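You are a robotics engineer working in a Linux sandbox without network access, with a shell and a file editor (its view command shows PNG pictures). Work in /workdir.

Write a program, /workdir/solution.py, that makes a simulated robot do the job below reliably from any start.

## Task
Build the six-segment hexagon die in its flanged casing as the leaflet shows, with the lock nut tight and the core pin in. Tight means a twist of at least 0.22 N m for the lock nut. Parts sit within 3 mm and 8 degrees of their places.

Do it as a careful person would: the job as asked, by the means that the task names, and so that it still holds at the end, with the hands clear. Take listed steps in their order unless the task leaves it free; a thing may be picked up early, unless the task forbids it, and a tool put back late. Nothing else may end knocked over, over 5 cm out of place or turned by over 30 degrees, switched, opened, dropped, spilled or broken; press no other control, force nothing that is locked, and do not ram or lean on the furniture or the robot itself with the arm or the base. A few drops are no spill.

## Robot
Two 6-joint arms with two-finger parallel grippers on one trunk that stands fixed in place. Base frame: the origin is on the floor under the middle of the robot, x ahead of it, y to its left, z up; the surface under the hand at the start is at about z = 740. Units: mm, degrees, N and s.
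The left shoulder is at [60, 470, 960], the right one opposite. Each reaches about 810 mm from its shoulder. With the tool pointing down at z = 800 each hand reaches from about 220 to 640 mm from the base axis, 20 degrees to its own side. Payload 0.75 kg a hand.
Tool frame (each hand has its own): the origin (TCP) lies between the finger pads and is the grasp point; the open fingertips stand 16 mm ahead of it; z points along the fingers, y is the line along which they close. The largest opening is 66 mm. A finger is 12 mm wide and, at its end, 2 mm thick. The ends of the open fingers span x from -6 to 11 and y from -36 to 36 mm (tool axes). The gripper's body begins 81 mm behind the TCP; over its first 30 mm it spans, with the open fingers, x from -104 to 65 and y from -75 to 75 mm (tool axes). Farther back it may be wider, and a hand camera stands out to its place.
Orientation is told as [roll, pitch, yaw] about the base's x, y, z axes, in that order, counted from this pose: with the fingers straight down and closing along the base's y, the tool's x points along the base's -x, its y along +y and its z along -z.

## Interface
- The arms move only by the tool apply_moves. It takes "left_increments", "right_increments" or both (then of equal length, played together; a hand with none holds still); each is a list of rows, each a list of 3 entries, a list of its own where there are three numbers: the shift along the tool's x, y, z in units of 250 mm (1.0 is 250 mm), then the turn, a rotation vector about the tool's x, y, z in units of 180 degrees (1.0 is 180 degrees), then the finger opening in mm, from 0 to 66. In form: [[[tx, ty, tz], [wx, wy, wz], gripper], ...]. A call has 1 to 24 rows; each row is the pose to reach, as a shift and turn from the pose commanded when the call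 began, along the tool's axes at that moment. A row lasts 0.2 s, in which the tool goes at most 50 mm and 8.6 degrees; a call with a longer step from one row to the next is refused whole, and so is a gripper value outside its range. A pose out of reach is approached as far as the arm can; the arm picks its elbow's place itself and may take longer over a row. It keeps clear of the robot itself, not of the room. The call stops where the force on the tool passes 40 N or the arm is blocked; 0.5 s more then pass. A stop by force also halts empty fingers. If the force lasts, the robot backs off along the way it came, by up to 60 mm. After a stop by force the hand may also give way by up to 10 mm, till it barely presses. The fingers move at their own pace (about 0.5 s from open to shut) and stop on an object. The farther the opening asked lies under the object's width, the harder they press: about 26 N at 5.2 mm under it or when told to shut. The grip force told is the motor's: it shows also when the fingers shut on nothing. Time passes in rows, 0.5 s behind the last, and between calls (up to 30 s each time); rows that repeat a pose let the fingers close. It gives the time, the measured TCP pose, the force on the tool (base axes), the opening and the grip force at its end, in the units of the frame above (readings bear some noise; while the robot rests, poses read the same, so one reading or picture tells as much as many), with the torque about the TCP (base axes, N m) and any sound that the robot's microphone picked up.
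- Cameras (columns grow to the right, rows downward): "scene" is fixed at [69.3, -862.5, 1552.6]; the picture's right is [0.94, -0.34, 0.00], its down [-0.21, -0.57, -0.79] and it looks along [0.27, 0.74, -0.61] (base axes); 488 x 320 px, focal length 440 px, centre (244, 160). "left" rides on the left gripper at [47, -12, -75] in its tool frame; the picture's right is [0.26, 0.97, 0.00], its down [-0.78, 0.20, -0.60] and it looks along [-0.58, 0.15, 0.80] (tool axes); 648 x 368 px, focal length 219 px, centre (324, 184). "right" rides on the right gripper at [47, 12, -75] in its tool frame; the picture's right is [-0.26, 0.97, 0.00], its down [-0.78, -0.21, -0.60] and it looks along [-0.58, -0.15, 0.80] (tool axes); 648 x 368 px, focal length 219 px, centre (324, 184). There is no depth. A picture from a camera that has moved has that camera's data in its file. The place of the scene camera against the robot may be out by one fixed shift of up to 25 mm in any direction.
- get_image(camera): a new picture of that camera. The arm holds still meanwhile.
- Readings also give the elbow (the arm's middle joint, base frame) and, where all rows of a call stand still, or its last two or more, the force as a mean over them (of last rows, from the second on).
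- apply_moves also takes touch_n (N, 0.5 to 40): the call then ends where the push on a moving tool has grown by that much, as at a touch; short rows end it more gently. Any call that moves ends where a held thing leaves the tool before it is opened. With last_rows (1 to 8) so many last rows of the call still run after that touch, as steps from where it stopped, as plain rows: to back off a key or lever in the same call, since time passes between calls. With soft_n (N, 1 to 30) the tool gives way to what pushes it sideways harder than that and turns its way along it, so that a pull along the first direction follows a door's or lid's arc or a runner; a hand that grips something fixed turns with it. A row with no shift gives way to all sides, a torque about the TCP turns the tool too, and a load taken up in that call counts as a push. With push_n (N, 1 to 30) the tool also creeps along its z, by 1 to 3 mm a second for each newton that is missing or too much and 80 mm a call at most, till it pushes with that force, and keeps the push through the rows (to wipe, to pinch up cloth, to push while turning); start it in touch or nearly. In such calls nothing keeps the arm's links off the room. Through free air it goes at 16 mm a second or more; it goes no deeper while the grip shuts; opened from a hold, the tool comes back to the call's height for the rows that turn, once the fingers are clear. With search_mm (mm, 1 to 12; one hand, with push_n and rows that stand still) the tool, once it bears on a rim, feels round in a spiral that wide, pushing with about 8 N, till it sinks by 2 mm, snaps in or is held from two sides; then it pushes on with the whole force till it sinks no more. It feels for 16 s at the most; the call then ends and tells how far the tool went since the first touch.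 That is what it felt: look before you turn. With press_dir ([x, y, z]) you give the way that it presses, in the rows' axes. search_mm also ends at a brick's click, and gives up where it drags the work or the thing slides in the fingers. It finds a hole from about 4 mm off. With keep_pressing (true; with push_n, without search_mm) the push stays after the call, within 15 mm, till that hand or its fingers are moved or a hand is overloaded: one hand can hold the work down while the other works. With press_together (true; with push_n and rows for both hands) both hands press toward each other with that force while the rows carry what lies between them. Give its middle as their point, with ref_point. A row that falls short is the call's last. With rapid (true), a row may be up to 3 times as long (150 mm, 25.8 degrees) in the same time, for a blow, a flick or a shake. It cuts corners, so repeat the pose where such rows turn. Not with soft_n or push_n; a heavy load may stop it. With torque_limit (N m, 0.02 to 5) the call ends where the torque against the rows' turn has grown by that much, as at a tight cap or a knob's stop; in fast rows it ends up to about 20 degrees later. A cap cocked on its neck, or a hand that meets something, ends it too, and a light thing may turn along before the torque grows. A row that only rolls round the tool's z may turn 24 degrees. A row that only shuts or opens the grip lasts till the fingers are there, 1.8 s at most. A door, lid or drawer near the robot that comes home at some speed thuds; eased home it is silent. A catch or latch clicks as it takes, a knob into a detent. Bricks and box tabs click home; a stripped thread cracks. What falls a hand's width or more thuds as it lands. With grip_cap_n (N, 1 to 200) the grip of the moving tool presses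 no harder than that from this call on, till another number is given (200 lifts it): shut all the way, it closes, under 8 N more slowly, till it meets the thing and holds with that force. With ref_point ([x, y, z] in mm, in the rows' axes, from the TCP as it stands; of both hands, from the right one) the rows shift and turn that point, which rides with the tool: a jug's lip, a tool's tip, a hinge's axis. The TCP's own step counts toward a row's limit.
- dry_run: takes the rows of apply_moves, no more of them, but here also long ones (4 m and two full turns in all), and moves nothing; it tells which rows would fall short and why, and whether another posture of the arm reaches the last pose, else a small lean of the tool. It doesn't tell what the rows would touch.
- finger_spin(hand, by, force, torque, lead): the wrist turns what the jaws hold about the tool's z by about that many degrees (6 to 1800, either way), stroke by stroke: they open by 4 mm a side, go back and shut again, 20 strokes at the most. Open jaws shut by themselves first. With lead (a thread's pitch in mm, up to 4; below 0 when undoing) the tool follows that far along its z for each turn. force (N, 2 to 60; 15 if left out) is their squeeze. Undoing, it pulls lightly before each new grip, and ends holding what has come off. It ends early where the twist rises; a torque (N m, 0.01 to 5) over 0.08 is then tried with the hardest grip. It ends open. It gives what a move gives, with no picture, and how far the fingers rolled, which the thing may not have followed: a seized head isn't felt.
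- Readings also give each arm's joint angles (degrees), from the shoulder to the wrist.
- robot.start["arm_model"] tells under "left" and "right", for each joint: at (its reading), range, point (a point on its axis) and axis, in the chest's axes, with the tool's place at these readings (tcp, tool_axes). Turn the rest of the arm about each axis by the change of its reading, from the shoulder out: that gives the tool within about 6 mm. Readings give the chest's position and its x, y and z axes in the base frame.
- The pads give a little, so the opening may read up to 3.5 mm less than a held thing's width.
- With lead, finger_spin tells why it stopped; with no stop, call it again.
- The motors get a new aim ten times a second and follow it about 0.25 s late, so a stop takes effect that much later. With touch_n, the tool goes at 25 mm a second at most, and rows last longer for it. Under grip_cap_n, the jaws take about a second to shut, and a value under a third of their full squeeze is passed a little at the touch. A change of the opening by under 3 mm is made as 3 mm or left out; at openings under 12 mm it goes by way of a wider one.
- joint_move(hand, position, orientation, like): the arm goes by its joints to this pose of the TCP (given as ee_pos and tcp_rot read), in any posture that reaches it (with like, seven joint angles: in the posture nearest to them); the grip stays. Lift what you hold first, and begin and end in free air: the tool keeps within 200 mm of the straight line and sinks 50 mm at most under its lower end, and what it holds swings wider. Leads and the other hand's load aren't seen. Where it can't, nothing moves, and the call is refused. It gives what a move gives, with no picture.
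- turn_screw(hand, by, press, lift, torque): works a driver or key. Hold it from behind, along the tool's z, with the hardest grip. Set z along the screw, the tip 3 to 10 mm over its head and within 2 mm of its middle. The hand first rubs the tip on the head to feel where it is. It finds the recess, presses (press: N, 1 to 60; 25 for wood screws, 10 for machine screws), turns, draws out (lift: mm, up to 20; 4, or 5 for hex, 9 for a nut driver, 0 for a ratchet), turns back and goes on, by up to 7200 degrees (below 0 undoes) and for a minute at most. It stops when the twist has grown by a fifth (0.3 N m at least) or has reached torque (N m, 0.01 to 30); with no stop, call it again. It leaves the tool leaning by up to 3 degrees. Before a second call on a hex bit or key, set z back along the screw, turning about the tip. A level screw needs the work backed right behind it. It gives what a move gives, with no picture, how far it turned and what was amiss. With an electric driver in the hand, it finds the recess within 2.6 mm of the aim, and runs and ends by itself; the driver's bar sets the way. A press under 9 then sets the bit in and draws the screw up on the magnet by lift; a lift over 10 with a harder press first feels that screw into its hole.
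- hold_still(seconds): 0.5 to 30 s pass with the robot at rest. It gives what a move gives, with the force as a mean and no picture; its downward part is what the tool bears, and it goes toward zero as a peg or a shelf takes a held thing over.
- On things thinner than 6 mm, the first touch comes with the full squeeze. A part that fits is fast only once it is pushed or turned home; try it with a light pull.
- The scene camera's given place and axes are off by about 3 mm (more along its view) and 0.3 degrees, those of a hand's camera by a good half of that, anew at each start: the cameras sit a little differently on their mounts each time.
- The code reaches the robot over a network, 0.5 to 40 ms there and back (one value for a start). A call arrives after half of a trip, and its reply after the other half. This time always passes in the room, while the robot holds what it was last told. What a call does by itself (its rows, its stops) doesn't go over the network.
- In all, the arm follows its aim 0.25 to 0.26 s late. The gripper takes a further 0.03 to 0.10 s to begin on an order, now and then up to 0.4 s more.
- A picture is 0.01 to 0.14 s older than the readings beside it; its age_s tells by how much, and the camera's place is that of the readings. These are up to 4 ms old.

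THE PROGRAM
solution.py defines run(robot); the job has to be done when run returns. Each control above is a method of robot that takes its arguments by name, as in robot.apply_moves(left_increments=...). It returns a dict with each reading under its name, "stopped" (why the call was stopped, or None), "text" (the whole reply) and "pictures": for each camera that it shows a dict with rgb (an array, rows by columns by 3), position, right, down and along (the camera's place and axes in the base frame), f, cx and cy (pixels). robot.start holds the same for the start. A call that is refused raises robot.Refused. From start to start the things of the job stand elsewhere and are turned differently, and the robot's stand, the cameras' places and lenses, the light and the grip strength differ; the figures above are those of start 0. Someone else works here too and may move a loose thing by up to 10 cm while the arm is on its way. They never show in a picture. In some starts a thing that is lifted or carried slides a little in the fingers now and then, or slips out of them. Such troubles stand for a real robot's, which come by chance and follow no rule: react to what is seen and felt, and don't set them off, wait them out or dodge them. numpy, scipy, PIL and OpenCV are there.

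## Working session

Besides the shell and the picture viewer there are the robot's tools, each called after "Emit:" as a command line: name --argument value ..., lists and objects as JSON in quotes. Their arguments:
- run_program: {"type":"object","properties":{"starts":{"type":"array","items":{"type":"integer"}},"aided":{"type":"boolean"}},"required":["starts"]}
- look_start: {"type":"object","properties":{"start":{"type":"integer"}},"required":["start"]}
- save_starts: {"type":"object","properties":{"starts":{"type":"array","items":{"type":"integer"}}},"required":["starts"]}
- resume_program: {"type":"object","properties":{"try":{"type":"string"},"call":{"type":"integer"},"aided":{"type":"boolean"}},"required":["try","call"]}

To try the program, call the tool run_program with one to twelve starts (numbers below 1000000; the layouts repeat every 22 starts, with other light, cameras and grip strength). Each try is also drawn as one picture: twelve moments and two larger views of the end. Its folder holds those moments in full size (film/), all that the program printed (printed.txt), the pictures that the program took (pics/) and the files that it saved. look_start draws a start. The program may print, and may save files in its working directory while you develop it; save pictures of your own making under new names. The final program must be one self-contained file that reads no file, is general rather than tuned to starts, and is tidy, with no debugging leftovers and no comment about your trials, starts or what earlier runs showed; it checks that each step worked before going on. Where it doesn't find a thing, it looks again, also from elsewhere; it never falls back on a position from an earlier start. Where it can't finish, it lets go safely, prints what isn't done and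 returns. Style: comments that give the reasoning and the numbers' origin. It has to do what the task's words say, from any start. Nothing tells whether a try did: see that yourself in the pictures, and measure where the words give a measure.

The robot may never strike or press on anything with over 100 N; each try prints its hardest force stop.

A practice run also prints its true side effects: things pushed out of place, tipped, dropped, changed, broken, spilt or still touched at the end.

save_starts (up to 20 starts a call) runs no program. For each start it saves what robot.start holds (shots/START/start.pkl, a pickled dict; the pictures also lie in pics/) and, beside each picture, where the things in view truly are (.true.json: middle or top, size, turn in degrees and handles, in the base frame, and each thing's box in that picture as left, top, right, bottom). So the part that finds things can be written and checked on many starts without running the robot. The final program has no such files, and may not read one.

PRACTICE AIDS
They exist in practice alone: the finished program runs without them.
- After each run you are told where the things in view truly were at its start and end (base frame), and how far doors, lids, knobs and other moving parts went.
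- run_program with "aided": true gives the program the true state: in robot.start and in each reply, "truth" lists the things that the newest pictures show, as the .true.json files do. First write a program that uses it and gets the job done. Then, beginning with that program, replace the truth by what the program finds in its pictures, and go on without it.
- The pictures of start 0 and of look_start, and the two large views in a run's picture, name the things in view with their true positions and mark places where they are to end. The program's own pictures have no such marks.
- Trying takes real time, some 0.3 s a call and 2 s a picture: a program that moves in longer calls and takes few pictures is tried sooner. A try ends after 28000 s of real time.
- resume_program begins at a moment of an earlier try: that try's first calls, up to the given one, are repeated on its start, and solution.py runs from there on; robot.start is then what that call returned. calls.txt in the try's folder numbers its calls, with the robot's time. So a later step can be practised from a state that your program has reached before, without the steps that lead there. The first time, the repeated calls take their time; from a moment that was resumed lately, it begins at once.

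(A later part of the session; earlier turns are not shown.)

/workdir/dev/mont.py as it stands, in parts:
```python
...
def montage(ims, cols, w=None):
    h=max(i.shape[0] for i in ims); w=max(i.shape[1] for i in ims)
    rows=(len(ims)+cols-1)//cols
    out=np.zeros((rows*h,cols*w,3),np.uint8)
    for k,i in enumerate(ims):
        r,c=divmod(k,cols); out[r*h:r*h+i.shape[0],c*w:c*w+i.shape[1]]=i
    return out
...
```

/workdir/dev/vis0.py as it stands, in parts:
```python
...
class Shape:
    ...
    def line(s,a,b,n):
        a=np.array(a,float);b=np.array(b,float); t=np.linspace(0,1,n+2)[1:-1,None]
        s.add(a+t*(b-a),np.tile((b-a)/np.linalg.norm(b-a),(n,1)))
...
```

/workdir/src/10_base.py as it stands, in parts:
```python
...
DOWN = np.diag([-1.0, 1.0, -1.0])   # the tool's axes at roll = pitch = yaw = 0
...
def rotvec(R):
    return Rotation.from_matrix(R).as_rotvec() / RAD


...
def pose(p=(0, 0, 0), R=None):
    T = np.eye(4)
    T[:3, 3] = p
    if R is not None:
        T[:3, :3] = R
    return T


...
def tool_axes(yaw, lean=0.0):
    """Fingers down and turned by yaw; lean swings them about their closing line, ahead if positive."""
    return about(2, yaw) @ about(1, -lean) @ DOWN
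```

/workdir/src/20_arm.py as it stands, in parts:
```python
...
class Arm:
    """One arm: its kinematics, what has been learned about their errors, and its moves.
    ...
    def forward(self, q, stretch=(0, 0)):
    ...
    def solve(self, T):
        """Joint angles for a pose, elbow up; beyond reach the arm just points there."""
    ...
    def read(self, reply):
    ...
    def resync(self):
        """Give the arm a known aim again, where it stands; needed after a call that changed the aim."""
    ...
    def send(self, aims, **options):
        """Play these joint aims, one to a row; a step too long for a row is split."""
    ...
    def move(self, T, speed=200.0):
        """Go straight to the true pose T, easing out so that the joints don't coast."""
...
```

```bash
cd /workdir && cat > dev/plot.py <<'EOF'
import numpy as np, cv2
COL=[(200,0,0),(0,140,0),(0,0,220),(0,150,200),(180,0,180),(120,120,0),(0,0,0)]
def plot(series,w=500,h=330,title='',dots=True,lines=True):
    im=np.full((h,w,3),255,np.uint8)
    X=np.concatenate([np.asarray(s[0],float) for s in series]);Y=np.concatenate([np.asarray(s[1],float) for s in series])
    x0,x1,y0,y1=X.min(),X.max()+1e-9,Y.min(),Y.max()+1e-9
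    f=lambda x,y:(int(45+(x-x0)/(x1-x0)*(w-55)),int(h-20-(y-y0)/(y1-y0)*(h-40)))
    for t in np.linspace(0,1,6):
        y=y0+t*(y1-y0); cv2.line(im,f(x0,y),f(x1,y),(225,225,225)); cv2.putText(im,'%.2f'%y,(0,f(x0,y)[1]),0,.36,(0,0,0))
        x=x0+t*(x1-x0); cv2.line(im,f(x,y0),f(x,y1),(225,225,225)); cv2.putText(im,'%.2f'%x,(f(x,y0)[0]-18,h-5),0,.36,(0,0,0))
    for k,s in enumerate(series):
        P=[f(x,y) for x,y in zip(*s[:2])]
        if lines: cv2.polylines(im,[np.array(P)],False,COL[k%7],1,cv2.LINE_AA)
        if dots:
            for p in P: cv2.circle(im,p,2,COL[k%7],-1)
    cv2.putText(im,title,(50,12),0,.45,(0,0,0)); return im
EOF
cat > /tmp/a.py <<'EOF'
import sys,pickle; sys.path.insert(0,'/workdir/dev')
from plot import *; from mont import montage
np.set_printoptions(precision=2,suppress=True,linewidth=220)
Ls=[pickle.load(open(f'/workdir/runs/008_start{s}/log.pkl','rb')) for s in (1,6)]
ims=[plot([([l[1][-1][j] for l in L if l[0]=='stair'],[l[2][j] for l in L if l[0]=='stair']) for L in Ls],title='j%d'%(j+1)) for j in range(6)]
cv2.imwrite('/workdir/v/a.png',montage(ims,3))
for L in Ls:
    for l in L:
        if l[0]=='hold': print('hold',l[2])
    for n in ('d1','d2','d3'):
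        for k,l in enumerate(L):
            if l[0]==n: print(n,L[k-1][1][-1],L[k-1][2]-L[k-1][1][-1],l[2],round(l[4]-L[k-1][4],1))
EOF
python3 /tmp/a.py
```

```text
hold [0.75 1.53 1.38 1.21 0.71 0.65]
hold [0.78 1.54 1.5  1.15 0.7  0.7 ]
d1 [ 1.5  1.5  1.5 -1.5 -1.5 -1.5] [-0.27  0.7   0.05  0.12 -0.03  0.18] [ 0.    1.34  0.07 -0.04 -0.04  0.1 ] 4.5
d1 [-1.5 -1.5 -1.5  1.5  1.5  1.5] [ 0.13  2.3   0.56 -0.12  0.19 -0.27] [-0.05  1.18  0.46 -0.09 -0.06 -0.14] 4.5
d1 [1.5 1.5 1.5 1.5 1.5 1.5] [-0.13  0.48  0.31 -0.08 -0.36 -0.12] [ 0.03  1.44  0.6   0.09 -0.28  0.09] 4.5
d1 [ 1.5  1.5 -1.5  1.5  1.5 -1.5] [-0.15  0.69  0.87 -0.11 -0.13  0.12] [-0.05  1.4   0.59 -0.09 -0.08 -0.04] 4.6
d1 [-1.5  1.5  1.5 -1.5  1.5  1.5] [ 0.08  0.41  0.18 -0.07 -0.18 -0.52] [0.02 1.36 0.4  0.05 0.21 0.09] 4.5
d1 [ 1.5 -1.5 -1.5  1.5 -1.5  1.5] [-0.33  2.12  0.77  0.03 -0.16 -0.34] [-0.02  1.35  0.34 -0.08 -0.1   0.09] 5.3
d2 [-1.5 -1.5 -1.5 -1.5 -1.5 -1.5] [0.17 2.17 0.94 0.06 0.11 0.34] [-0.14  1.51  0.32 -0.06  0.17 -0.14] 5.3
d2 [-1.5 -1.5 -1.5  1.5  1.5  1.5] [ 0.09  2.39  0.34 -0.02  0.3  -0.43] [-0.1   1.49  0.46 -0.05 -0.26 -0.1 ] 4.6
d2 [-1.5  1.5  1.5 -1.5 -1.5  1.5] [ 0.18  0.37  0.36  0.36 -0.2  -0.35] [ 0.13  1.42  0.32 -0.04 -0.06  0.23] 4.5
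d2 [ 1.5  1.5 -1.5  1.5  1.5  1.5] [-0.05  0.68  0.66 -0.35  0.16 -0.01] [ 0.03  1.27  0.51 -0.01  0.    0.12] 4.5
d2 [ 1.5  1.5  1.5 -1.5  1.5 -1.5] [-0.14  0.54  0.14 -0.17  0.05  0.07] [ 0.06  1.07  0.8  -0.01 -0.08  0.15] 4.6
d2 [ 1.5  1.5  1.5  1.5 -1.5 -1.5] [-0.25  0.17  0.66 -0.04 -0.35  0.15] [-0.15  1.7   0.16  0.08 -0.11  0.01] 4.5
d3 [-1.5 -1.5  1.5  1.5 -1.5  1.5] [ 0.19  1.91  0.27 -0.24 -0.14 -0.23] [-0.03  1.33  0.47  0.05  0.17  0.04] 6.9
d3 [ 1.5 -1.5  1.5  1.5 -1.5 -1.5] [-0.09  2.12 -0.13 -0.01  0.23  0.02] [ 0.01  1.55  0.19  0.02 -0.18  0.19] 6.9
d3 [ 1.5  1.5  1.5 -1.5  1.5 -1.5] [-0.29  0.76 -0.24  0.24  0.1   0.11] [ 0.04  1.45  0.86 -0.09 -0.4  -0.04] 6.9
d3 [-1.5  1.5 -1.5 -1.5  1.5  1.5] [ 0.07  0.36  1.34  0.15 -0.57 -0.35] [ 0.11  1.44  0.69 -0.01 -0.03  0.29] 6.9
d3 [-1.5 -1.5 -1.5  1.5 -1.5  1.5] [ 0.36  1.71  1.14 -0.17 -0.37 -0.19] [ 0.13  1.13  0.31 -0.08  0.14  0.04] 7.0
d3 [-1.5 -1.5  1.5  1.5 -1.5 -1.5] [ 0.18  2.46 -0.62 -0.05  0.61  0.31] [-0.06  1.91 -0.06 -0.15  0.19  0.07] 6.8
hold [0.62 1.57 1.3  1.03 0.81 0.87]
hold [0.62 1.51 1.51 1.03 0.66 0.87]
d1 [ 1.5  1.5  1.5 -1.5 -1.5 -1.5] [-0.49  0.24  0.62  0.09 -0.22  0.08] [ 0.18  0.86  0.95 -0.01 -0.34 -0.02] 4.5
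d1 [-1.5 -1.5 -1.5  1.5  1.5  1.5] [ 0.18  2.4   0.28 -0.12  0.37 -0.51] [-0.09  1.29  0.41 -0.11 -0.2   0.13] 4.6
d1 [1.5 1.5 1.5 1.5 1.5 1.5] [-0.46  0.6  -0.02 -0.23 -0.1  -0.6 ] [-0.07  1.42  0.75 -0.09 -0.27 -0.06] 4.5
d1 [ 1.5  1.5 -1.5  1.5  1.5 -1.5] [-0.29  0.83  0.4  -0.29  0.26  0.34] [-0.06  1.14  0.29 -0.11  0.07 -0.03] 4.5
d1 [-1.5  1.5  1.5 -1.5  1.5  1.5] [ 0.48  0.19  0.4  -0.01 -0.16  0.06] [ 0.07  1.3   0.67 -0.05  0.03  0.17] 4.6
d1 [ 1.5 -1.5 -1.5  1.5 -1.5  1.5] [-0.43  1.98  1.34 -0.15 -0.2  -0.58] [-0.04  1.09  0.68 -0.08 -0.18  0.07] 5.3
d2 [-1.5 -1.5 -1.5 -1.5 -1.5 -1.5] [0.34 2.35 0.7  0.1  0.26 0.19] [-0.03  1.78  0.43 -0.12 -0.09 -0.01] 5.3
d2 [-1.5 -1.5 -1.5  1.5  1.5  1.5] [ 0.28  2.35  0.3  -0.22  0.44 -0.39] [ 0.09  1.34  0.16 -0.18  0.12  0.13] 4.5
d2 [-1.5  1.5  1.5 -1.5 -1.5  1.5] [ 0.23  0.61  0.09  0.07 -0.06 -0.3 ] [ 0.2   1.45  0.38 -0.21 -0.29  0.16] 4.5
d2 [ 1.5  1.5 -1.5  1.5  1.5  1.5] [-0.18  0.54  0.72 -0.12 -0.04 -0.1 ] [-0.07  1.6   0.7   0.08 -0.23 -0.  ] 4.6
d2 [ 1.5  1.5  1.5 -1.5  1.5 -1.5] [-0.32  0.77 -0.28  0.15  0.15  0.2 ] [-0.14  1.61  0.66  0.01 -0.08 -0.16] 4.5
d2 [ 1.5  1.5  1.5  1.5 -1.5 -1.5] [-0.39  0.18  0.82 -0.21 -0.36  0.26] [ 0.12  1.11  0.73 -0.05 -0.15  0.02] 4.5
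d3 [-1.5 -1.5  1.5  1.5 -1.5  1.5] [ 0.28  2.12  0.19 -0.23  0.04 -0.34] [ 0.06  1.48  0.36 -0.02 -0.06 -0.05] 6.9
d3 [ 1.5 -1.5  1.5  1.5 -1.5 -1.5] [-0.43  2.13 -0.14  0.03  0.33  0.17] [-0.14  1.39  0.32 -0.05 -0.02 -0.04] 6.9
d3 [ 1.5  1.5  1.5 -1.5  1.5 -1.5] [-0.32  0.45  0.05  0.07 -0.14  0.33] [ 0.26  1.59  0.79 -0.09 -0.15  0.07] 7.0
d3 [-1.5  1.5 -1.5 -1.5  1.5  1.5] [ 0.13  0.21  1.13  0.42 -0.08 -0.49] [ 0.19  1.19  0.29  0.02  0.08 -0.03] 6.9
d3 [-1.5 -1.5 -1.5  1.5 -1.5  1.5] [ 0.19  1.89  1.32 -0.02 -0.03 -0.5 ] [ 0.11  0.99  0.87 -0.03 -0.49  0.31] 7.1
d3 [-1.5 -1.5  1.5  1.5 -1.5 -1.5] [ 0.33  2.19 -0.13 -0.38  0.37  0.37] [ 0.27  1.54  0.48 -0.08 -0.11  0.18] 6.9
```

View /workdir/v/a.png

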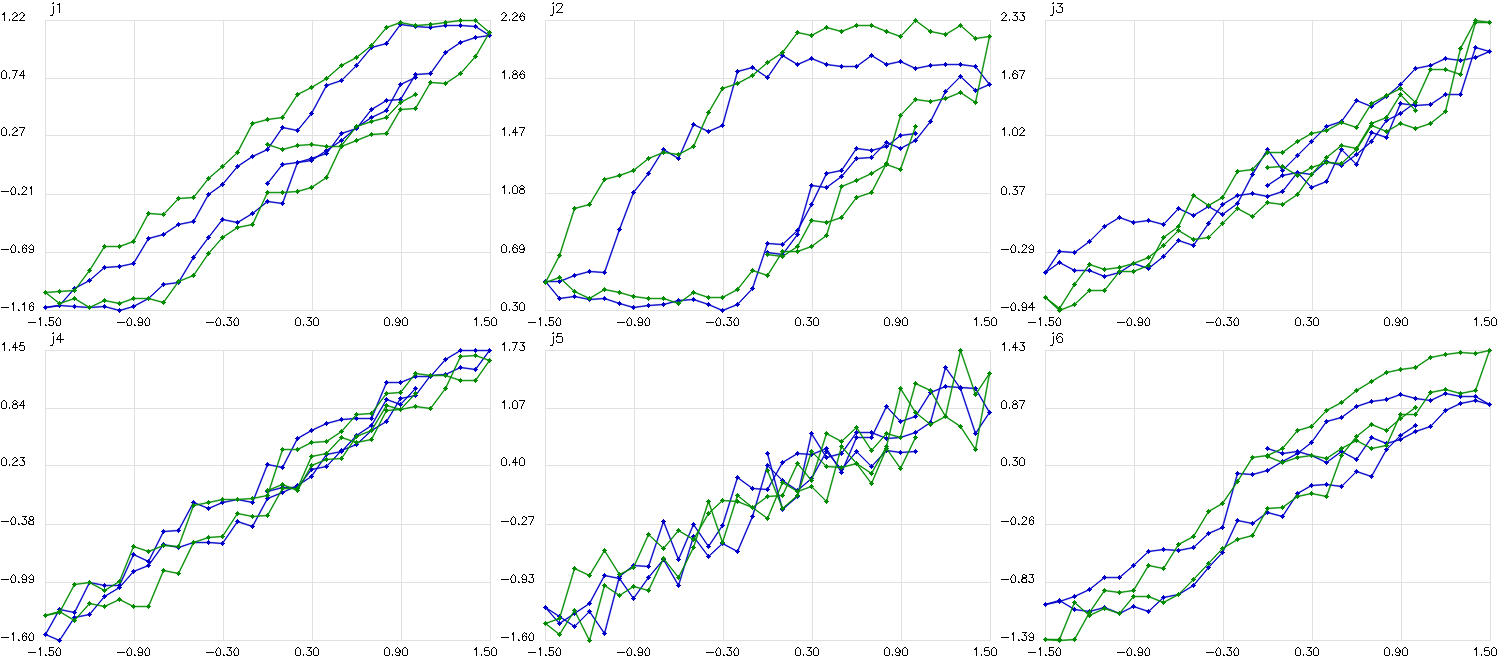

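```bash
cd /workdir && sed -n 20,26p runs/008_start1/calls.txt | cut -c1-400; cat runs/007_start3/pics/009_left.json | cut -c1-900; echo; cat > /tmp/a.py <<'EOF'
import sys,pickle; sys.path.insert(0,'/workdir/dev')
exec(open('/workdir/src/10_base.py').read()+open('/workdir/src/20_arm.py').read())
from plot import *; from mont import montage
np.set_printoptions(precision=2,suppress=True,linewidth=220)
class R: start=pickle.load(open('/workdir/shots/1/start.pkl','rb'))
a=Arm(R,'right'); c=a.solve(pose([330,-40,880],tool_axes(40)))
Ls=[pickle.load(open(f'/workdir/runs/008_start{s}/log.pkl','rb')) for s in (1,6)]
def P(q): 
    T=a.forward(c+q); return np.r_[T[:3,3],rotvec(T[:3,:3]@a.forward(c)[:3,:3].T)]
ims=[plot([(range(71),[P(l[2])[j] for l in L if l[0]=='stair']) for L in Ls]+[(range(71),[P(l[1][-1])[j] for l in Ls[0] if l[0]=='stair'])],title='xyzabc'[j]) for j in range(6)]
cv2.imwrite('/workdir/v/a.png',montage(ims,3))
for L in Ls:
    for l in L[70:73]: print(P(l[2]))
    for n in ('d1','d2','d3'): print(n,np.std([P(l[2]) for l in L if l[0]==n],0))
EOF
python3 /tmp/a.py
```

```text
20 19.1 s apply_moves
21 19.8 s apply_moves
22 20.5 s apply_moves
23 21.2 s apply_moves
24 22.0 s apply_moves
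25 22.7 s apply_moves
26 23.4 s apply_moves
{"position": [340.4, 206.7, 1024.4], "right": [-0.2483, 0.9686, 0.0088], "down": [0.7816, 0.195, 0.5926], "along": [0.5723, 0.1541, -0.8054], "f": 219.3, "cx": 324.0, "cy": 184.0, "age_s": 0.049}

[315.35 -44.59 860.27  -2.44   2.65  -0.28]
[314.65 -44.69 860.07  -2.49   2.87  -0.29]
[314.25 -45.18 859.37  -2.63   2.88  -0.28]
d1 [0.68 0.8  1.22 0.16 0.14 0.08]
d2 [0.97 0.7  0.9  0.1  0.06 0.07]
d3 [0.94 0.86 1.85 0.19 0.12 0.12]
[316.46 -45.48 860.27  -2.57   2.67  -0.58]
[316.16 -45.58 860.07  -2.64   2.75  -0.58]
[315.87 -45.98 859.57  -2.64   2.75  -0.58]
d1 [1.15 0.58 1.59 0.18 0.12 0.12]
d2 [0.53 1.15 2.11 0.19 0.21 0.07]
d3 [1.3  0.67 1.93 0.24 0.12 0.15]
```

View /workdir/v/a.png

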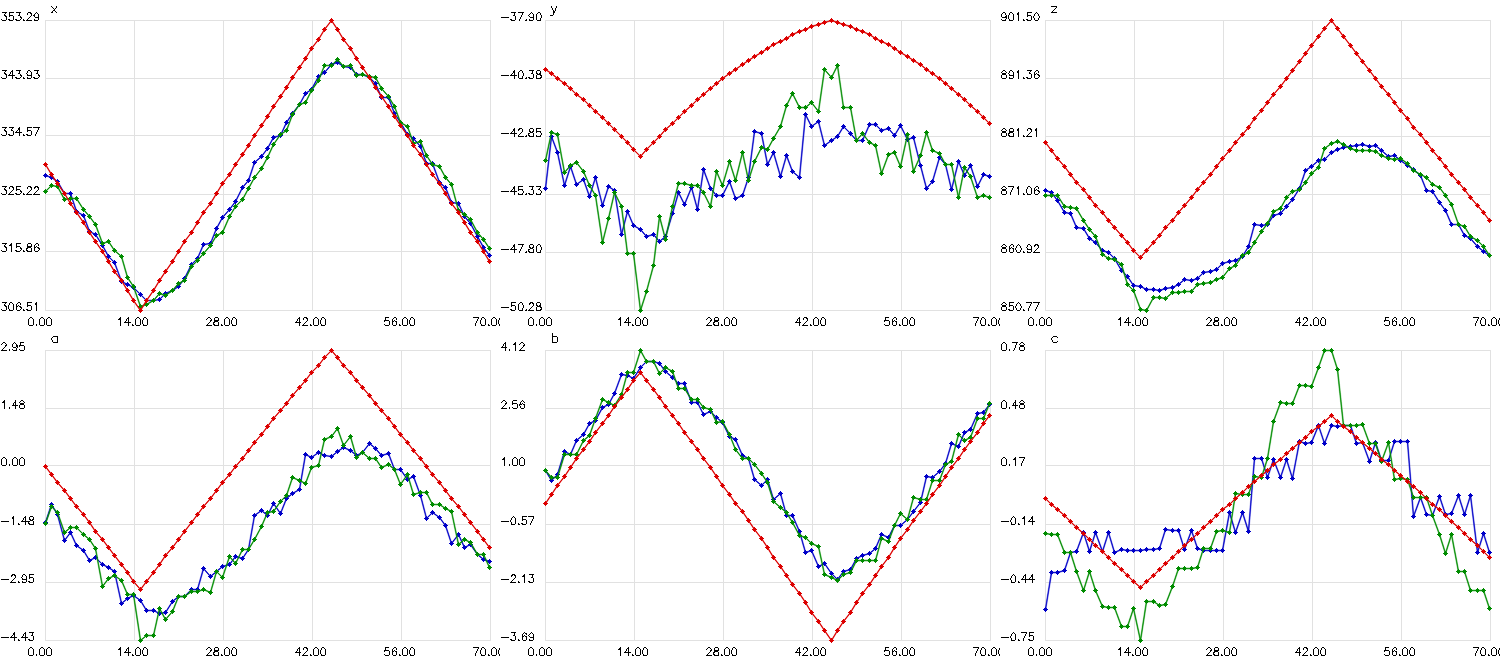

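```bash
cd /workdir && cat > dev/exp2.py <<'EOF'


import pickle
def run(robot):
    a=Arm(robot,'right'); out=open('log.txt','w'); L=[]
    np.set_printoptions(precision=2,suppress=True,linewidth=220)
    l=Arm(robot,'left'); l.resync(); l.move(pose([260,430,1000],tool_axes(0)))
    a.resync(); a.move(pose([330,-40,880],tool_axes(40)))
    c=a.aim.copy(); rng=np.random.default_rng(0)
    def log(tag): L.append((tag,a.aim-c,a.q-c,{k:v for k,v in a.reply.items() if k!='pictures'}))
    def go(tag,aims): a.send(aims); log(tag)
    for i in range(8): go('zero',[c])
    for i in range(8): a.read(robot.hold_still(seconds=1)); log('hold')
    for i in range(4): a.read(robot.hold_still(seconds=10)); log('hold')
    for j in (0,1,4,5):
        for v in list(np.arange(0,2.01,.1)):
            go('j%d'%j,[c+v*np.eye(6)[j]])
        c=a.aim.copy()
    pickle.dump(L,open('log.pkl','wb'))
EOF
cat src/10_base.py src/20_arm.py dev/exp2.py > solution.py
```

```text
(no output)
```

Emit:
run_program --starts '[1]'

```text
start 1: the program ran to its end; ended at 129 s after 108 calls; force stops 0; side effects: none; picture: runs/009_start1/film.png
truly, at the start (base frame, mm): flanged casing middle [300.0, -90.0, 757.0], turned -22.0 degrees; hex ejector middle [465.0, -338.0, 759.0], turned -146.0 degrees; carbide segment middle [386.0, -155.0, 754.0], turned -82.0 degrees; carbide segment middle [270.0, 152.0, 754.0], turned 65.0 degrees; carbide segment middle [381.0, 140.0, 754.0], turned -172.0 degrees; carbide segment middle [473.0, 167.0, 754.0], turned -91.0 degrees; carbide segment middle [616.0, -126.0, 754.0], turned -23.0 degrees; carbide segment middle [395.0, 93.0, 754.0], turned 77.0 degrees; clamp ring middle [259.0, -248.0, 748.0], turned 107.0 degrees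; core pin middle [490.0, -199.0, 779.0], turned -93.0 degrees; lock nut middle [416.0, 7.0, 755.0], turned 113.0 degrees; pin block middle [491.0, -178.0, 753.0], turned -93.0 degrees
truly, at the end (base frame, mm): flanged casing middle [300.0, -90.0, 757.0], turned -22.0 degrees; hex ejector middle [465.0, -338.0, 759.0], turned -146.0 degrees; carbide segment middle [386.0, -155.0, 754.0], turned -82.0 degrees; carbide segment middle [270.0, 152.0, 754.0], turned 65.0 degrees; carbide segment middle [381.0, 140.0, 754.0], turned -172.0 degrees; carbide segment middle [473.0, 167.0, 754.0], turned -91.0 degrees; carbide segment middle [616.0, -126.0, 754.0], turned -23.0 degrees; carbide segment middle [395.0, 93.0, 754.0], turned 77.0 degrees; clamp ring middle [259.0, -248.0, 748.0], turned 107.0 degrees; core pin middle [490.0, -199.0, 779.0], turned -93.0 degrees; lock nut middle [416.0, 7.0, 755.0], turned 113.0 degrees; thumb nut middle [285.0, 400.0, 748.0], turned -90.0 degrees; pin block middle [491.0, -178.0, 753.0], turned -93.0 degrees; keeper disc middle [390.0, 375.0, 748.0], turned -75.0 degrees; cassette base middle [415.0, 530.0, 769.0], turned -90.0 degrees; red upsetting punch middle [510.0, 409.0, 779.0], turned -90.0 degrees
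```

```bash
cd /workdir && cat > /tmp/a.py <<'EOF'
import sys,pickle,numpy as np
np.set_printoptions(precision=2,suppress=True,linewidth=220)
L=pickle.load(open(f'/workdir/runs/009_start1/log.pkl','rb'))
for l in L[:20]+L[20:41:2]+L[41:62]+L[62:83:2]+L[83::3]:
    r=l[3]; print(l[0],'%.1f'%l[1].max(),l[2],r['right_joint angles'],r['right_ee_pos'],r['right_tcp_rot'])
EOF
python3 /tmp/a.py
```

```text
zero 0.0 [-0.12  0.68  0.46 -0.03  0.55  0.48] [57.9, 36.5, 0.0, 72.5, -0.1, 72.7, 17.9] [328.0, -43.0, 868.4] [-0.7, 1.6, 40.0]
zero 0.0 [-0.14  0.64  0.54  0.03  0.39  0.43] [57.9, 36.5, 0.0, 72.4, -0.2, 72.7, 17.9] [328.1, -42.8, 868.4] [-0.6, 1.5, 40.0]
zero 0.0 [-0.14  0.68  0.45  0.03  0.44  0.44] [58.0, 36.5, 0.0, 72.4, -0.2, 72.7, 17.9] [328.2, -42.6, 868.5] [-0.6, 1.5, 40.0]
zero 0.0 [-0.15  0.71  0.38  0.03  0.47  0.42] [58.0, 36.6, 0.0, 72.4, -0.2, 72.7, 17.9] [328.4, -42.5, 868.5] [-0.6, 1.5, 40.0]
zero 0.0 [-0.15  0.73  0.35  0.03  0.48  0.33] [58.0, 36.6, 0.0, 72.4, -0.2, 72.7, 17.9] [328.4, -42.4, 868.5] [-0.6, 1.5, 40.1]
zero 0.0 [-0.13  0.68  0.44 -0.    0.35  0.36] [58.0, 36.6, 0.0, 72.4, -0.2, 72.7, 17.9] [328.4, -42.3, 868.5] [-0.6, 1.4, 40.1]
zero 0.0 [-0.13  0.71  0.39 -0.    0.37  0.36] [58.0, 36.6, 0.0, 72.3, -0.2, 72.7, 17.9] [328.5, -42.2, 868.5] [-0.6, 1.4, 40.1]
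zero 0.0 [-0.13  0.71  0.39 -0.    0.37  0.36] [58.0, 36.6, 0.0, 72.3, -0.2, 72.7, 17.9] [328.5, -42.2, 868.5] [-0.6, 1.4, 40.1]
hold 0.0 [-0.12  0.74  0.33 -0.    0.4   0.37] [58.0, 36.6, 0.0, 72.3, -0.2, 72.7, 17.9] [328.5, -42.0, 868.5] [-0.6, 1.4, 40.1]
hold 0.0 [-0.11  0.74  0.35 -0.    0.37  0.38] [58.0, 36.6, 0.0, 72.3, -0.2, 72.7, 17.9] [328.4, -42.0, 868.4] [-0.6, 1.4, 40.1]
hold 0.0 [-0.11  0.76  0.32 -0.    0.39  0.38] [58.0, 36.6, 0.0, 72.2, -0.2, 72.7, 17.9] [328.4, -41.9, 868.4] [-0.6, 1.4, 40.1]
hold 0.0 [-0.1   0.77  0.29 -0.    0.4   0.39] [58.0, 36.7, 0.0, 72.2, -0.2, 72.7, 17.9] [328.4, -41.8, 868.4] [-0.6, 1.4, 40.1]
hold 0.0 [-0.08  0.73  0.39 -0.04  0.25  0.32] [58.0, 36.7, 0.0, 72.2, -0.2, 72.7, 17.9] [328.4, -41.7, 868.3] [-0.6, 1.3, 40.2]
hold 0.0 [-0.07  0.75  0.36 -0.04  0.27  0.33] [58.0, 36.7, 0.0, 72.2, -0.2, 72.6, 17.9] [328.4, -41.6, 868.3] [-0.6, 1.3, 40.2]
hold 0.0 [-0.07  0.77  0.33 -0.04  0.27  0.33] [58.0, 36.7, 0.0, 72.2, -0.2, 72.6, 17.9] [328.4, -41.5, 868.2] [-0.6, 1.3, 40.2]
hold 0.0 [-0.05  0.85  0.19 -0.04  0.33  0.35] [58.0, 36.7, 0.0, 72.1, -0.2, 72.6, 17.8] [328.5, -41.1, 868.2] [-0.6, 1.3, 40.2]
hold 0.0 [-0.02  0.94  0.12 -0.04  0.32  0.28] [58.1, 36.8, 0.0, 72.1, -0.2, 72.6, 17.8] [328.4, -40.7, 867.8] [-0.6, 1.3, 40.3]
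hold 0.0 [ 0.06  1.04  0.02 -0.1   0.44  0.38] [58.1, 36.9, 0.0, 72.0, -0.2, 72.6, 17.8] [327.9, -40.5, 867.4] [-0.7, 1.4, 40.3]
hold 0.0 [ 0.08  1.07  0.04 -0.1   0.39  0.3 ] [58.1, 36.9, 0.0, 72.0, -0.2, 72.6, 17.8] [327.8, -40.4, 867.0] [-0.7, 1.4, 40.4]
hold 0.0 [ 0.07  1.07  0.14 -0.11  0.28  0.29] [58.1, 37.0, 0.0, 72.0, -0.2, 72.6, 17.7] [327.8, -40.6, 866.5] [-0.7, 1.4, 40.4]
j0 0.0 [ 0.07  1.07  0.14 -0.11  0.28  0.29] [58.1, 37.0, 0.0, 72.0, -0.2, 72.6, 17.7] [327.8, -40.6, 866.5] [-0.7, 1.4, 40.4]
j0 0.2 [ 0.08  1.09  0.12 -0.11  0.28  0.3 ] [58.1, 37.0, 0.0, 72.0, -0.2, 72.6, 17.7] [327.8, -40.5, 866.4] [-0.7, 1.4, 40.4]
j0 0.4 [ 0.26  1.11  0.07 -0.14  0.22  0.3 ] [58.3, 37.0, 0.0, 72.1, -0.2, 72.5, 17.7] [326.7, -39.3, 866.5] [-0.7, 1.3, 40.6]
j0 0.6 [ 0.33  1.11  0.08 -0.14  0.21  0.26] [58.4, 37.0, 0.0, 72.1, -0.2, 72.5, 17.7] [326.2, -39.0, 866.4] [-0.7, 1.3, 40.7]
j0 0.8 [ 0.52  1.1   0.23 -0.04  0.04  0.22] [58.6, 37.0, 0.0, 72.2, -0.2, 72.3, 17.7] [324.4, -38.1, 865.8] [-0.6, 1.3, 40.9]
j0 1.0 [ 0.87  1.08  0.39 -0.14 -0.06  0.31] [58.9, 36.9, 0.0, 72.3, -0.2, 72.2, 17.7] [321.8, -37.0, 865.2] [-0.7, 1.3, 41.2]
j0 1.2 [ 1.05  1.03  0.49 -0.14 -0.12  0.29] [59.1, 36.9, 0.0, 72.4, -0.2, 72.2, 17.7] [320.3, -36.4, 865.1] [-0.7, 1.3, 41.4]
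j0 1.4 [ 1.13  1.07  0.47 -0.11 -0.04  0.25] [59.2, 36.9, 0.0, 72.4, -0.2, 72.3, 17.7] [319.5, -36.2, 864.9] [-0.7, 1.4, 41.5]
j0 1.6 [ 1.35  1.    0.51 -0.07  0.08  0.26] [59.4, 36.9, 0.0, 72.4, -0.2, 72.4, 17.7] [317.5, -35.6, 865.3] [-0.7, 1.5, 41.7]
j0 1.8 [ 1.41  1.05  0.66 -0.   -0.24  0.3 ] [59.5, 36.9, 0.0, 72.6, -0.1, 72.0, 17.7] [317.0, -35.0, 864.1] [-0.6, 1.4, 41.7]
j0 2.0 [ 1.69  1.    0.74 -0.02  0.04  0.08] [59.8, 36.9, 0.0, 72.6, -0.1, 72.3, 17.6] [314.2, -34.9, 864.2] [-0.7, 1.7, 42.2]
j1 0.0 [-0.31  0.99  0.73 -0.02  0.06  0.08] [59.8, 36.9, 0.0, 72.6, -0.1, 72.3, 17.6] [314.2, -34.9, 864.3] [-0.7, 1.7, 42.2]
j1 0.1 [-0.3   1.01  0.7  -0.02  0.07  0.09] [59.8, 36.9, 0.0, 72.6, -0.1, 72.3, 17.6] [314.2, -34.8, 864.3] [-0.7, 1.7, 42.2]
j1 0.2 [-0.28  1.01  0.71  0.02 -0.16  0.1 ] [59.8, 36.9, 0.0, 72.6, -0.1, 72.2, 17.6] [314.3, -34.0, 864.2] [-0.6, 1.5, 42.2]
j1 0.3 [-0.28  1.02  0.72  0.02 -0.18  0.1 ] [59.8, 36.9, 0.0, 72.6, -0.1, 72.2, 17.6] [314.3, -34.0, 864.1] [-0.6, 1.5, 42.2]
j1 0.4 [-0.27  1.02  0.71 -0.01 -0.27  0.12] [59.8, 36.9, 0.0, 72.6, -0.1, 72.0, 17.6] [314.5, -33.7, 864.1] [-0.6, 1.4, 42.2]
j1 0.5 [-0.25  1.1   0.63 -0.05 -0.05  0.15] [59.8, 36.9, 0.0, 72.6, -0.1, 72.2, 17.6] [314.2, -34.1, 863.8] [-0.7, 1.6, 42.2]
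j1 0.6 [-0.3   1.14  0.75  0.02 -0.01  0.08] [59.8, 37.1, 0.0, 72.6, -0.1, 72.3, 17.6] [314.0, -34.9, 862.9] [-0.7, 1.8, 42.2]
j1 0.7 [-0.27  1.16  0.71 -0.05 -0.19  0.13] [59.8, 37.1, 0.0, 72.6, -0.1, 72.1, 17.6] [314.3, -34.2, 862.9] [-0.7, 1.6, 42.2]
j1 0.8 [-0.26  1.16  0.74 -0.05 -0.21  0.14] [59.8, 37.1, 0.0, 72.6, -0.1, 72.1, 17.6] [314.2, -34.2, 862.8] [-0.7, 1.6, 42.2]
j1 0.9 [-0.28  1.22  0.67 -0.01 -0.1   0.12] [59.8, 37.1, 0.0, 72.6, -0.2, 72.1, 17.5] [314.2, -34.3, 862.6] [-0.7, 1.7, 42.2]
j1 1.0 [-0.29  1.33  0.71  0.01 -0.17 -0.01] [59.8, 37.2, 0.0, 72.6, -0.2, 72.2, 17.5] [314.1, -34.5, 861.4] [-0.7, 1.8, 42.3]
j1 1.1 [-0.28  1.36  0.72 -0.02 -0.3   0.02] [59.8, 37.2, 0.0, 72.7, -0.2, 72.0, 17.5] [314.3, -34.2, 861.1] [-0.7, 1.7, 42.3]
j1 1.2 [-0.27  1.39  0.71 -0.02 -0.31  0.02] [59.8, 37.2, 0.0, 72.7, -0.2, 71.9, 17.5] [314.3, -34.1, 860.9] [-0.7, 1.7, 42.3]
j1 1.3 [-0.25  1.43  0.89 -0.05 -0.63  0.05] [59.8, 37.4, 0.0, 72.7, -0.2, 71.8, 17.5] [314.3, -34.0, 859.6] [-0.7, 1.6, 42.3]
j1 1.4 [-0.24  1.88  0.67  0.13  0.03 -0.1 ] [59.8, 37.7, 0.0, 72.7, 0.0, 72.2, 17.3] [312.7, -35.3, 856.8] [-0.8, 2.5, 42.4]
j1 1.5 [-0.22  2.02  0.77  0.1   0.01 -0.08] [59.8, 37.9, 0.0, 72.7, 0.0, 72.3, 17.4] [312.3, -35.9, 855.1] [-0.9, 2.7, 42.4]
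j1 1.6 [-0.26  2.01  0.78  0.13 -0.21 -0.13] [59.8, 37.9, 0.0, 72.7, 0.0, 72.1, 17.4] [312.9, -35.4, 855.1] [-0.8, 2.5, 42.4]
j1 1.7 [-0.26  2.02  0.78  0.13 -0.23 -0.13] [59.8, 37.9, 0.0, 72.7, 0.0, 72.1, 17.4] [312.9, -35.4, 855.0] [-0.8, 2.5, 42.4]
j1 1.8 [-0.24  2.43  0.73  0.15  0.14 -0.12] [59.8, 38.3, 0.0, 72.6, 0.0, 72.5, 17.4] [311.8, -36.8, 851.7] [-1.0, 3.2, 42.4]
j1 1.9 [-0.23  2.43  0.74  0.12  0.04 -0.09] [59.8, 38.3, 0.0, 72.6, 0.0, 72.4, 17.4] [311.9, -36.5, 851.7] [-1.0, 3.1, 42.4]
j1 2.0 [-0.24  2.58  0.62  0.15  0.1  -0.12] [59.8, 38.4, 0.0, 72.6, 0.0, 72.3, 17.4] [312.0, -36.4, 850.9] [-1.0, 3.2, 42.4]
j4 0.0 [-0.24  0.6   0.59  0.15  0.12 -0.12] [59.8, 38.5, 0.0, 72.6, 0.0, 72.3, 17.4] [312.0, -36.3, 850.9] [-1.0, 3.2, 42.4]
j4 0.2 [-0.24  0.61  0.64  0.11  0.28 -0.11] [59.9, 38.5, 0.0, 72.6, 0.0, 72.6, 17.4] [311.7, -37.1, 850.6] [-1.1, 3.4, 42.4]
j4 0.4 [-0.24  0.63  0.65  0.11  0.25 -0.11] [59.9, 38.5, 0.0, 72.6, 0.0, 72.6, 17.4] [311.7, -37.1, 850.4] [-1.1, 3.4, 42.4]
j4 0.6 [-0.2   0.76  0.6   0.11  0.8  -0.08] [59.9, 38.6, 0.0, 72.5, 0.0, 73.1, 17.4] [310.5, -38.6, 849.6] [-1.3, 4.0, 42.4]
j4 0.8 [-0.21  0.79  0.57  0.14  0.89 -0.11] [59.9, 38.6, 0.0, 72.5, 0.0, 73.2, 17.4] [310.4, -38.8, 849.5] [-1.3, 4.1, 42.4]
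j4 1.0 [-0.2   0.83  0.51  0.14  0.92 -0.1 ] [59.9, 38.7, 0.0, 72.5, 0.0, 73.2, 17.4] [310.4, -38.6, 849.5] [-1.3, 4.1, 42.4]
j4 1.2 [-0.17  0.97  0.27  0.06  1.77 -0.06] [59.9, 38.8, 0.0, 72.3, -0.1, 74.0, 17.4] [309.4, -40.3, 849.6] [-1.6, 4.8, 42.4]
j4 1.4 [-0.16  0.99  0.2   0.06  1.82 -0.05] [59.9, 38.8, 0.0, 72.2, -0.1, 74.0, 17.4] [309.4, -40.1, 849.7] [-1.6, 4.8, 42.4]
j4 1.6 [-0.15  0.98  0.24  0.03  1.69 -0.03] [59.9, 38.8, 0.0, 72.2, -0.1, 73.9, 17.4] [309.5, -39.9, 849.6] [-1.6, 4.7, 42.4]
j4 1.8 [-0.19  0.94  0.35  0.05  2.04 -0.09] [59.9, 38.9, 0.0, 72.2, -0.1, 74.4, 17.4] [308.9, -41.5, 849.6] [-1.7, 5.1, 42.4]
j4 2.0 [-0.18  0.96  0.32  0.05  2.04 -0.08] [59.9, 38.9, 0.0, 72.2, -0.1, 74.4, 17.4] [308.9, -41.4, 849.5] [-1.7, 5.1, 42.4]
j5 0.0 [-0.17  0.95  0.34  0.05  0.03 -0.07] [59.9, 38.9, 0.0, 72.2, -0.1, 74.4, 17.4] [308.8, -41.4, 849.5] [-1.7, 5.1, 42.4]
j5 0.3 [-0.19  1.03  0.23  0.08  0.17 -0.09] [59.9, 38.9, 0.0, 72.2, -0.1, 74.4, 17.4] [308.8, -41.4, 849.4] [-1.7, 5.2, 42.4]
j5 0.6 [-0.16  1.05  0.22  0.06 -0.03  0.35] [59.9, 38.9, 0.0, 72.2, -0.1, 74.2, 17.8] [309.0, -40.7, 849.2] [-1.7, 5.0, 42.0]
j5 0.9 [-0.16  1.08  0.17  0.09  0.07  0.34] [59.9, 38.9, 0.0, 72.2, -0.1, 74.3, 17.8] [308.8, -40.8, 849.1] [-1.7, 5.1, 42.0]
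j5 1.2 [-0.13  1.09  0.17  0.03  0.1   0.67] [59.9, 38.9, 0.0, 72.2, -0.1, 74.3, 18.1] [308.8, -40.9, 849.1] [-1.8, 5.1, 41.7]
j5 1.5 [-0.14  1.09  0.19  0.06  0.08  0.96] [59.9, 38.9, 0.0, 72.2, -0.1, 74.3, 18.4] [308.7, -40.9, 849.0] [-1.8, 5.1, 41.4]
j5 1.8 [-0.14  1.11  0.16  0.09  0.09  1.25] [59.9, 38.9, 0.0, 72.2, -0.1, 74.3, 18.7] [308.7, -40.8, 849.0] [-1.8, 5.1, 41.1]
```

```bash
cd /workdir && cat > dev/exp2.py <<'EOF'


import pickle
def run(robot):
    a=Arm(robot,'right'); out=open('log.txt','w'); L=[]
    np.set_printoptions(precision=2,suppress=True,linewidth=220)
    l=Arm(robot,'left'); l.resync(); l.move(pose([260,430,1000],tool_axes(0)))
    a.resync(); a.move(pose([330,-40,880],tool_axes(40)))
    c=a.aim.copy(); rng=np.random.default_rng(0); E=np.eye(6)
    def log(tag): L.append((tag,a.aim-c,a.q-c,{k:v for k,v in a.reply.items() if k!='pictures'}))
    def go(tag,aims): a.send(aims); log(tag)
    def jm(tag,aim):
        a.aim=aim; T=a.forward(aim)
        angles = Rotation.from_matrix(T[:3, :3] @ DOWN).as_euler("xyz", degrees=True)
        a.read(robot.joint_move(hand='right', position=T[:3, 3].tolist(), orientation=angles.tolist())); log(tag)
    for j in (4,1,2,0):
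        for v in list(np.arange(0,1.81,.1)):
            q=c+v*E[j]; go('d%d'%j,[q+E[5]*.7,q-E[5]*.7,q+E[5]*.7,q])
        c=a.aim.copy()
    for j in (4,1,2,0):
        for v in list(np.arange(0,1.81,.1)): jm('m%d'%j,c+v*E[j])
        c=a.aim.copy()
    pickle.dump(L,open('log.pkl','wb'))
EOF
cat src/10_base.py src/20_arm.py dev/exp2.py > solution.py
```

```text
(no output)
```

Emit:
run_program --starts '[1]'

```text
start 1: the program ran to its end; ended at 164 s after 156 calls; force stops 0; side effects: none; picture: runs/010_start1/film.png
truly, at the start (base frame, mm): flanged casing middle [300.0, -90.0, 757.0], turned -22.0 degrees; hex ejector middle [465.0, -338.0, 759.0], turned -146.0 degrees; carbide segment middle [386.0, -155.0, 754.0], turned -82.0 degrees; carbide segment middle [270.0, 152.0, 754.0], turned 65.0 degrees; carbide segment middle [381.0, 140.0, 754.0], turned -172.0 degrees; carbide segment middle [473.0, 167.0, 754.0], turned -91.0 degrees; carbide segment middle [616.0, -126.0, 754.0], turned -23.0 degrees; carbide segment middle [395.0, 93.0, 754.0], turned 77.0 degrees; clamp ring middle [259.0, -248.0, 748.0], turned 107.0 degrees; core pin middle [490.0, -199.0, 779.0], turned -93.0 degrees; lock nut middle [416.0, 7.0, 755.0], turned 113.0 degrees; pin block middle [491.0, -178.0, 753.0], turned -93.0 degrees
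truly, at the end (base frame, mm): flanged casing middle [300.0, -90.0, 757.0], turned -22.0 degrees; hex ejector middle [465.0, -338.0, 759.0], turned -146.0 degrees; carbide segment middle [386.0, -155.0, 754.0], turned -82.0 degrees; carbide segment middle [270.0, 152.0, 754.0], turned 65.0 degrees; carbide segment middle [381.0, 140.0, 754.0], turned -172.0 degrees; carbide segment middle [473.0, 167.0, 754.0], turned -91.0 degrees; carbide segment middle [616.0, -126.0, 754.0], turned -23.0 degrees; carbide segment middle [395.0, 93.0, 754.0], turned 77.0 degrees; clamp ring middle [259.0, -248.0, 748.0], turned 107.0 degrees; core pin middle [490.0, -199.0, 779.0], turned -93.0 degrees; lock nut middle [416.0, 7.0, 755.0], turned 113.0 degrees; thumb nut middle [285.0, 400.0, 748.0], turned -90.0 degrees; pin block middle [491.0, -178.0, 753.0], turned -93.0 degrees; keeper disc middle [390.0, 375.0, 748.0], turned -75.0 degrees; cassette base middle [415.0, 530.0, 769.0], turned -90.0 degrees; yellow hexagon punch middle [510.0, 365.0, 778.0], turned -90.0 degrees
```

```bash
cd /workdir && cat > /tmp/a.py <<'EOF'
import sys,pickle; sys.path.insert(0,'/workdir/dev')
from plot import *; from mont import montage
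L=pickle.load(open(f'/workdir/runs/010_start1/log.pkl','rb'))
ims=[]
for t in 'dm':
  for j in (4,1,2,0):
    ls=[l for l in L if l[0]==t+str(j)]; Q=np.array([l[3]['right_joint angles'] for l in ls])[:,[0,1,3,4,5,6]]; Q-=Q[0]
    ims.append(plot([([l[1][j] for l in ls],Q[:,k]+k*.004) for k in range(6)],w=380,h=330,title=t+' j%d'%(j+1)+' %.1fs'%(ls[5][3]['clock']-ls[4][3]['clock'])))
cv2.imwrite('/workdir/v/a.png',montage(ims,4))
print(L[-1][3]['text'])
EOF
python3 /tmp/a.py
```

```text
clock: 163.9
left_ee_pos: [257.0, 431.4, 996.9]
left_tcp_rot: [-0.1, 0.5, -0.2]
left_wrist_force: [-0.2, -0.8, -0.2]
left_torque: [-0.02, -0.04, 0.0]
left_opening: 66.1
left_grasp_force: 0.1
left_joint angles: [10.9, -28.9, 0.0, 129.4, 0.2, 80.0, 10.6]
left_elbow: [-30.9, 486.9, 1251.0]
right_ee_pos: [284.3, -60.6, 822.6]
right_tcp_rot: [-3.7, 11.3, 43.4]
right_wrist_force: [-0.1, -0.9, 1.1]
right_torque: [-0.02, -0.05, 0.02]
right_opening: 66.1
right_grasp_force: 0.1
right_joint angles: [61.3, 40.2, 0.0, 76.1, 0.0, 75.6, 17.5]
right_elbow: [175.1, -260.1, 1151.1]
chest position: [0.1, -0.1, 960.0]
chest axes: [[1.0, 0.0, 0.0], [0.0, 1.0, 0.0], [0.0, 0.0, 1.0]]
```

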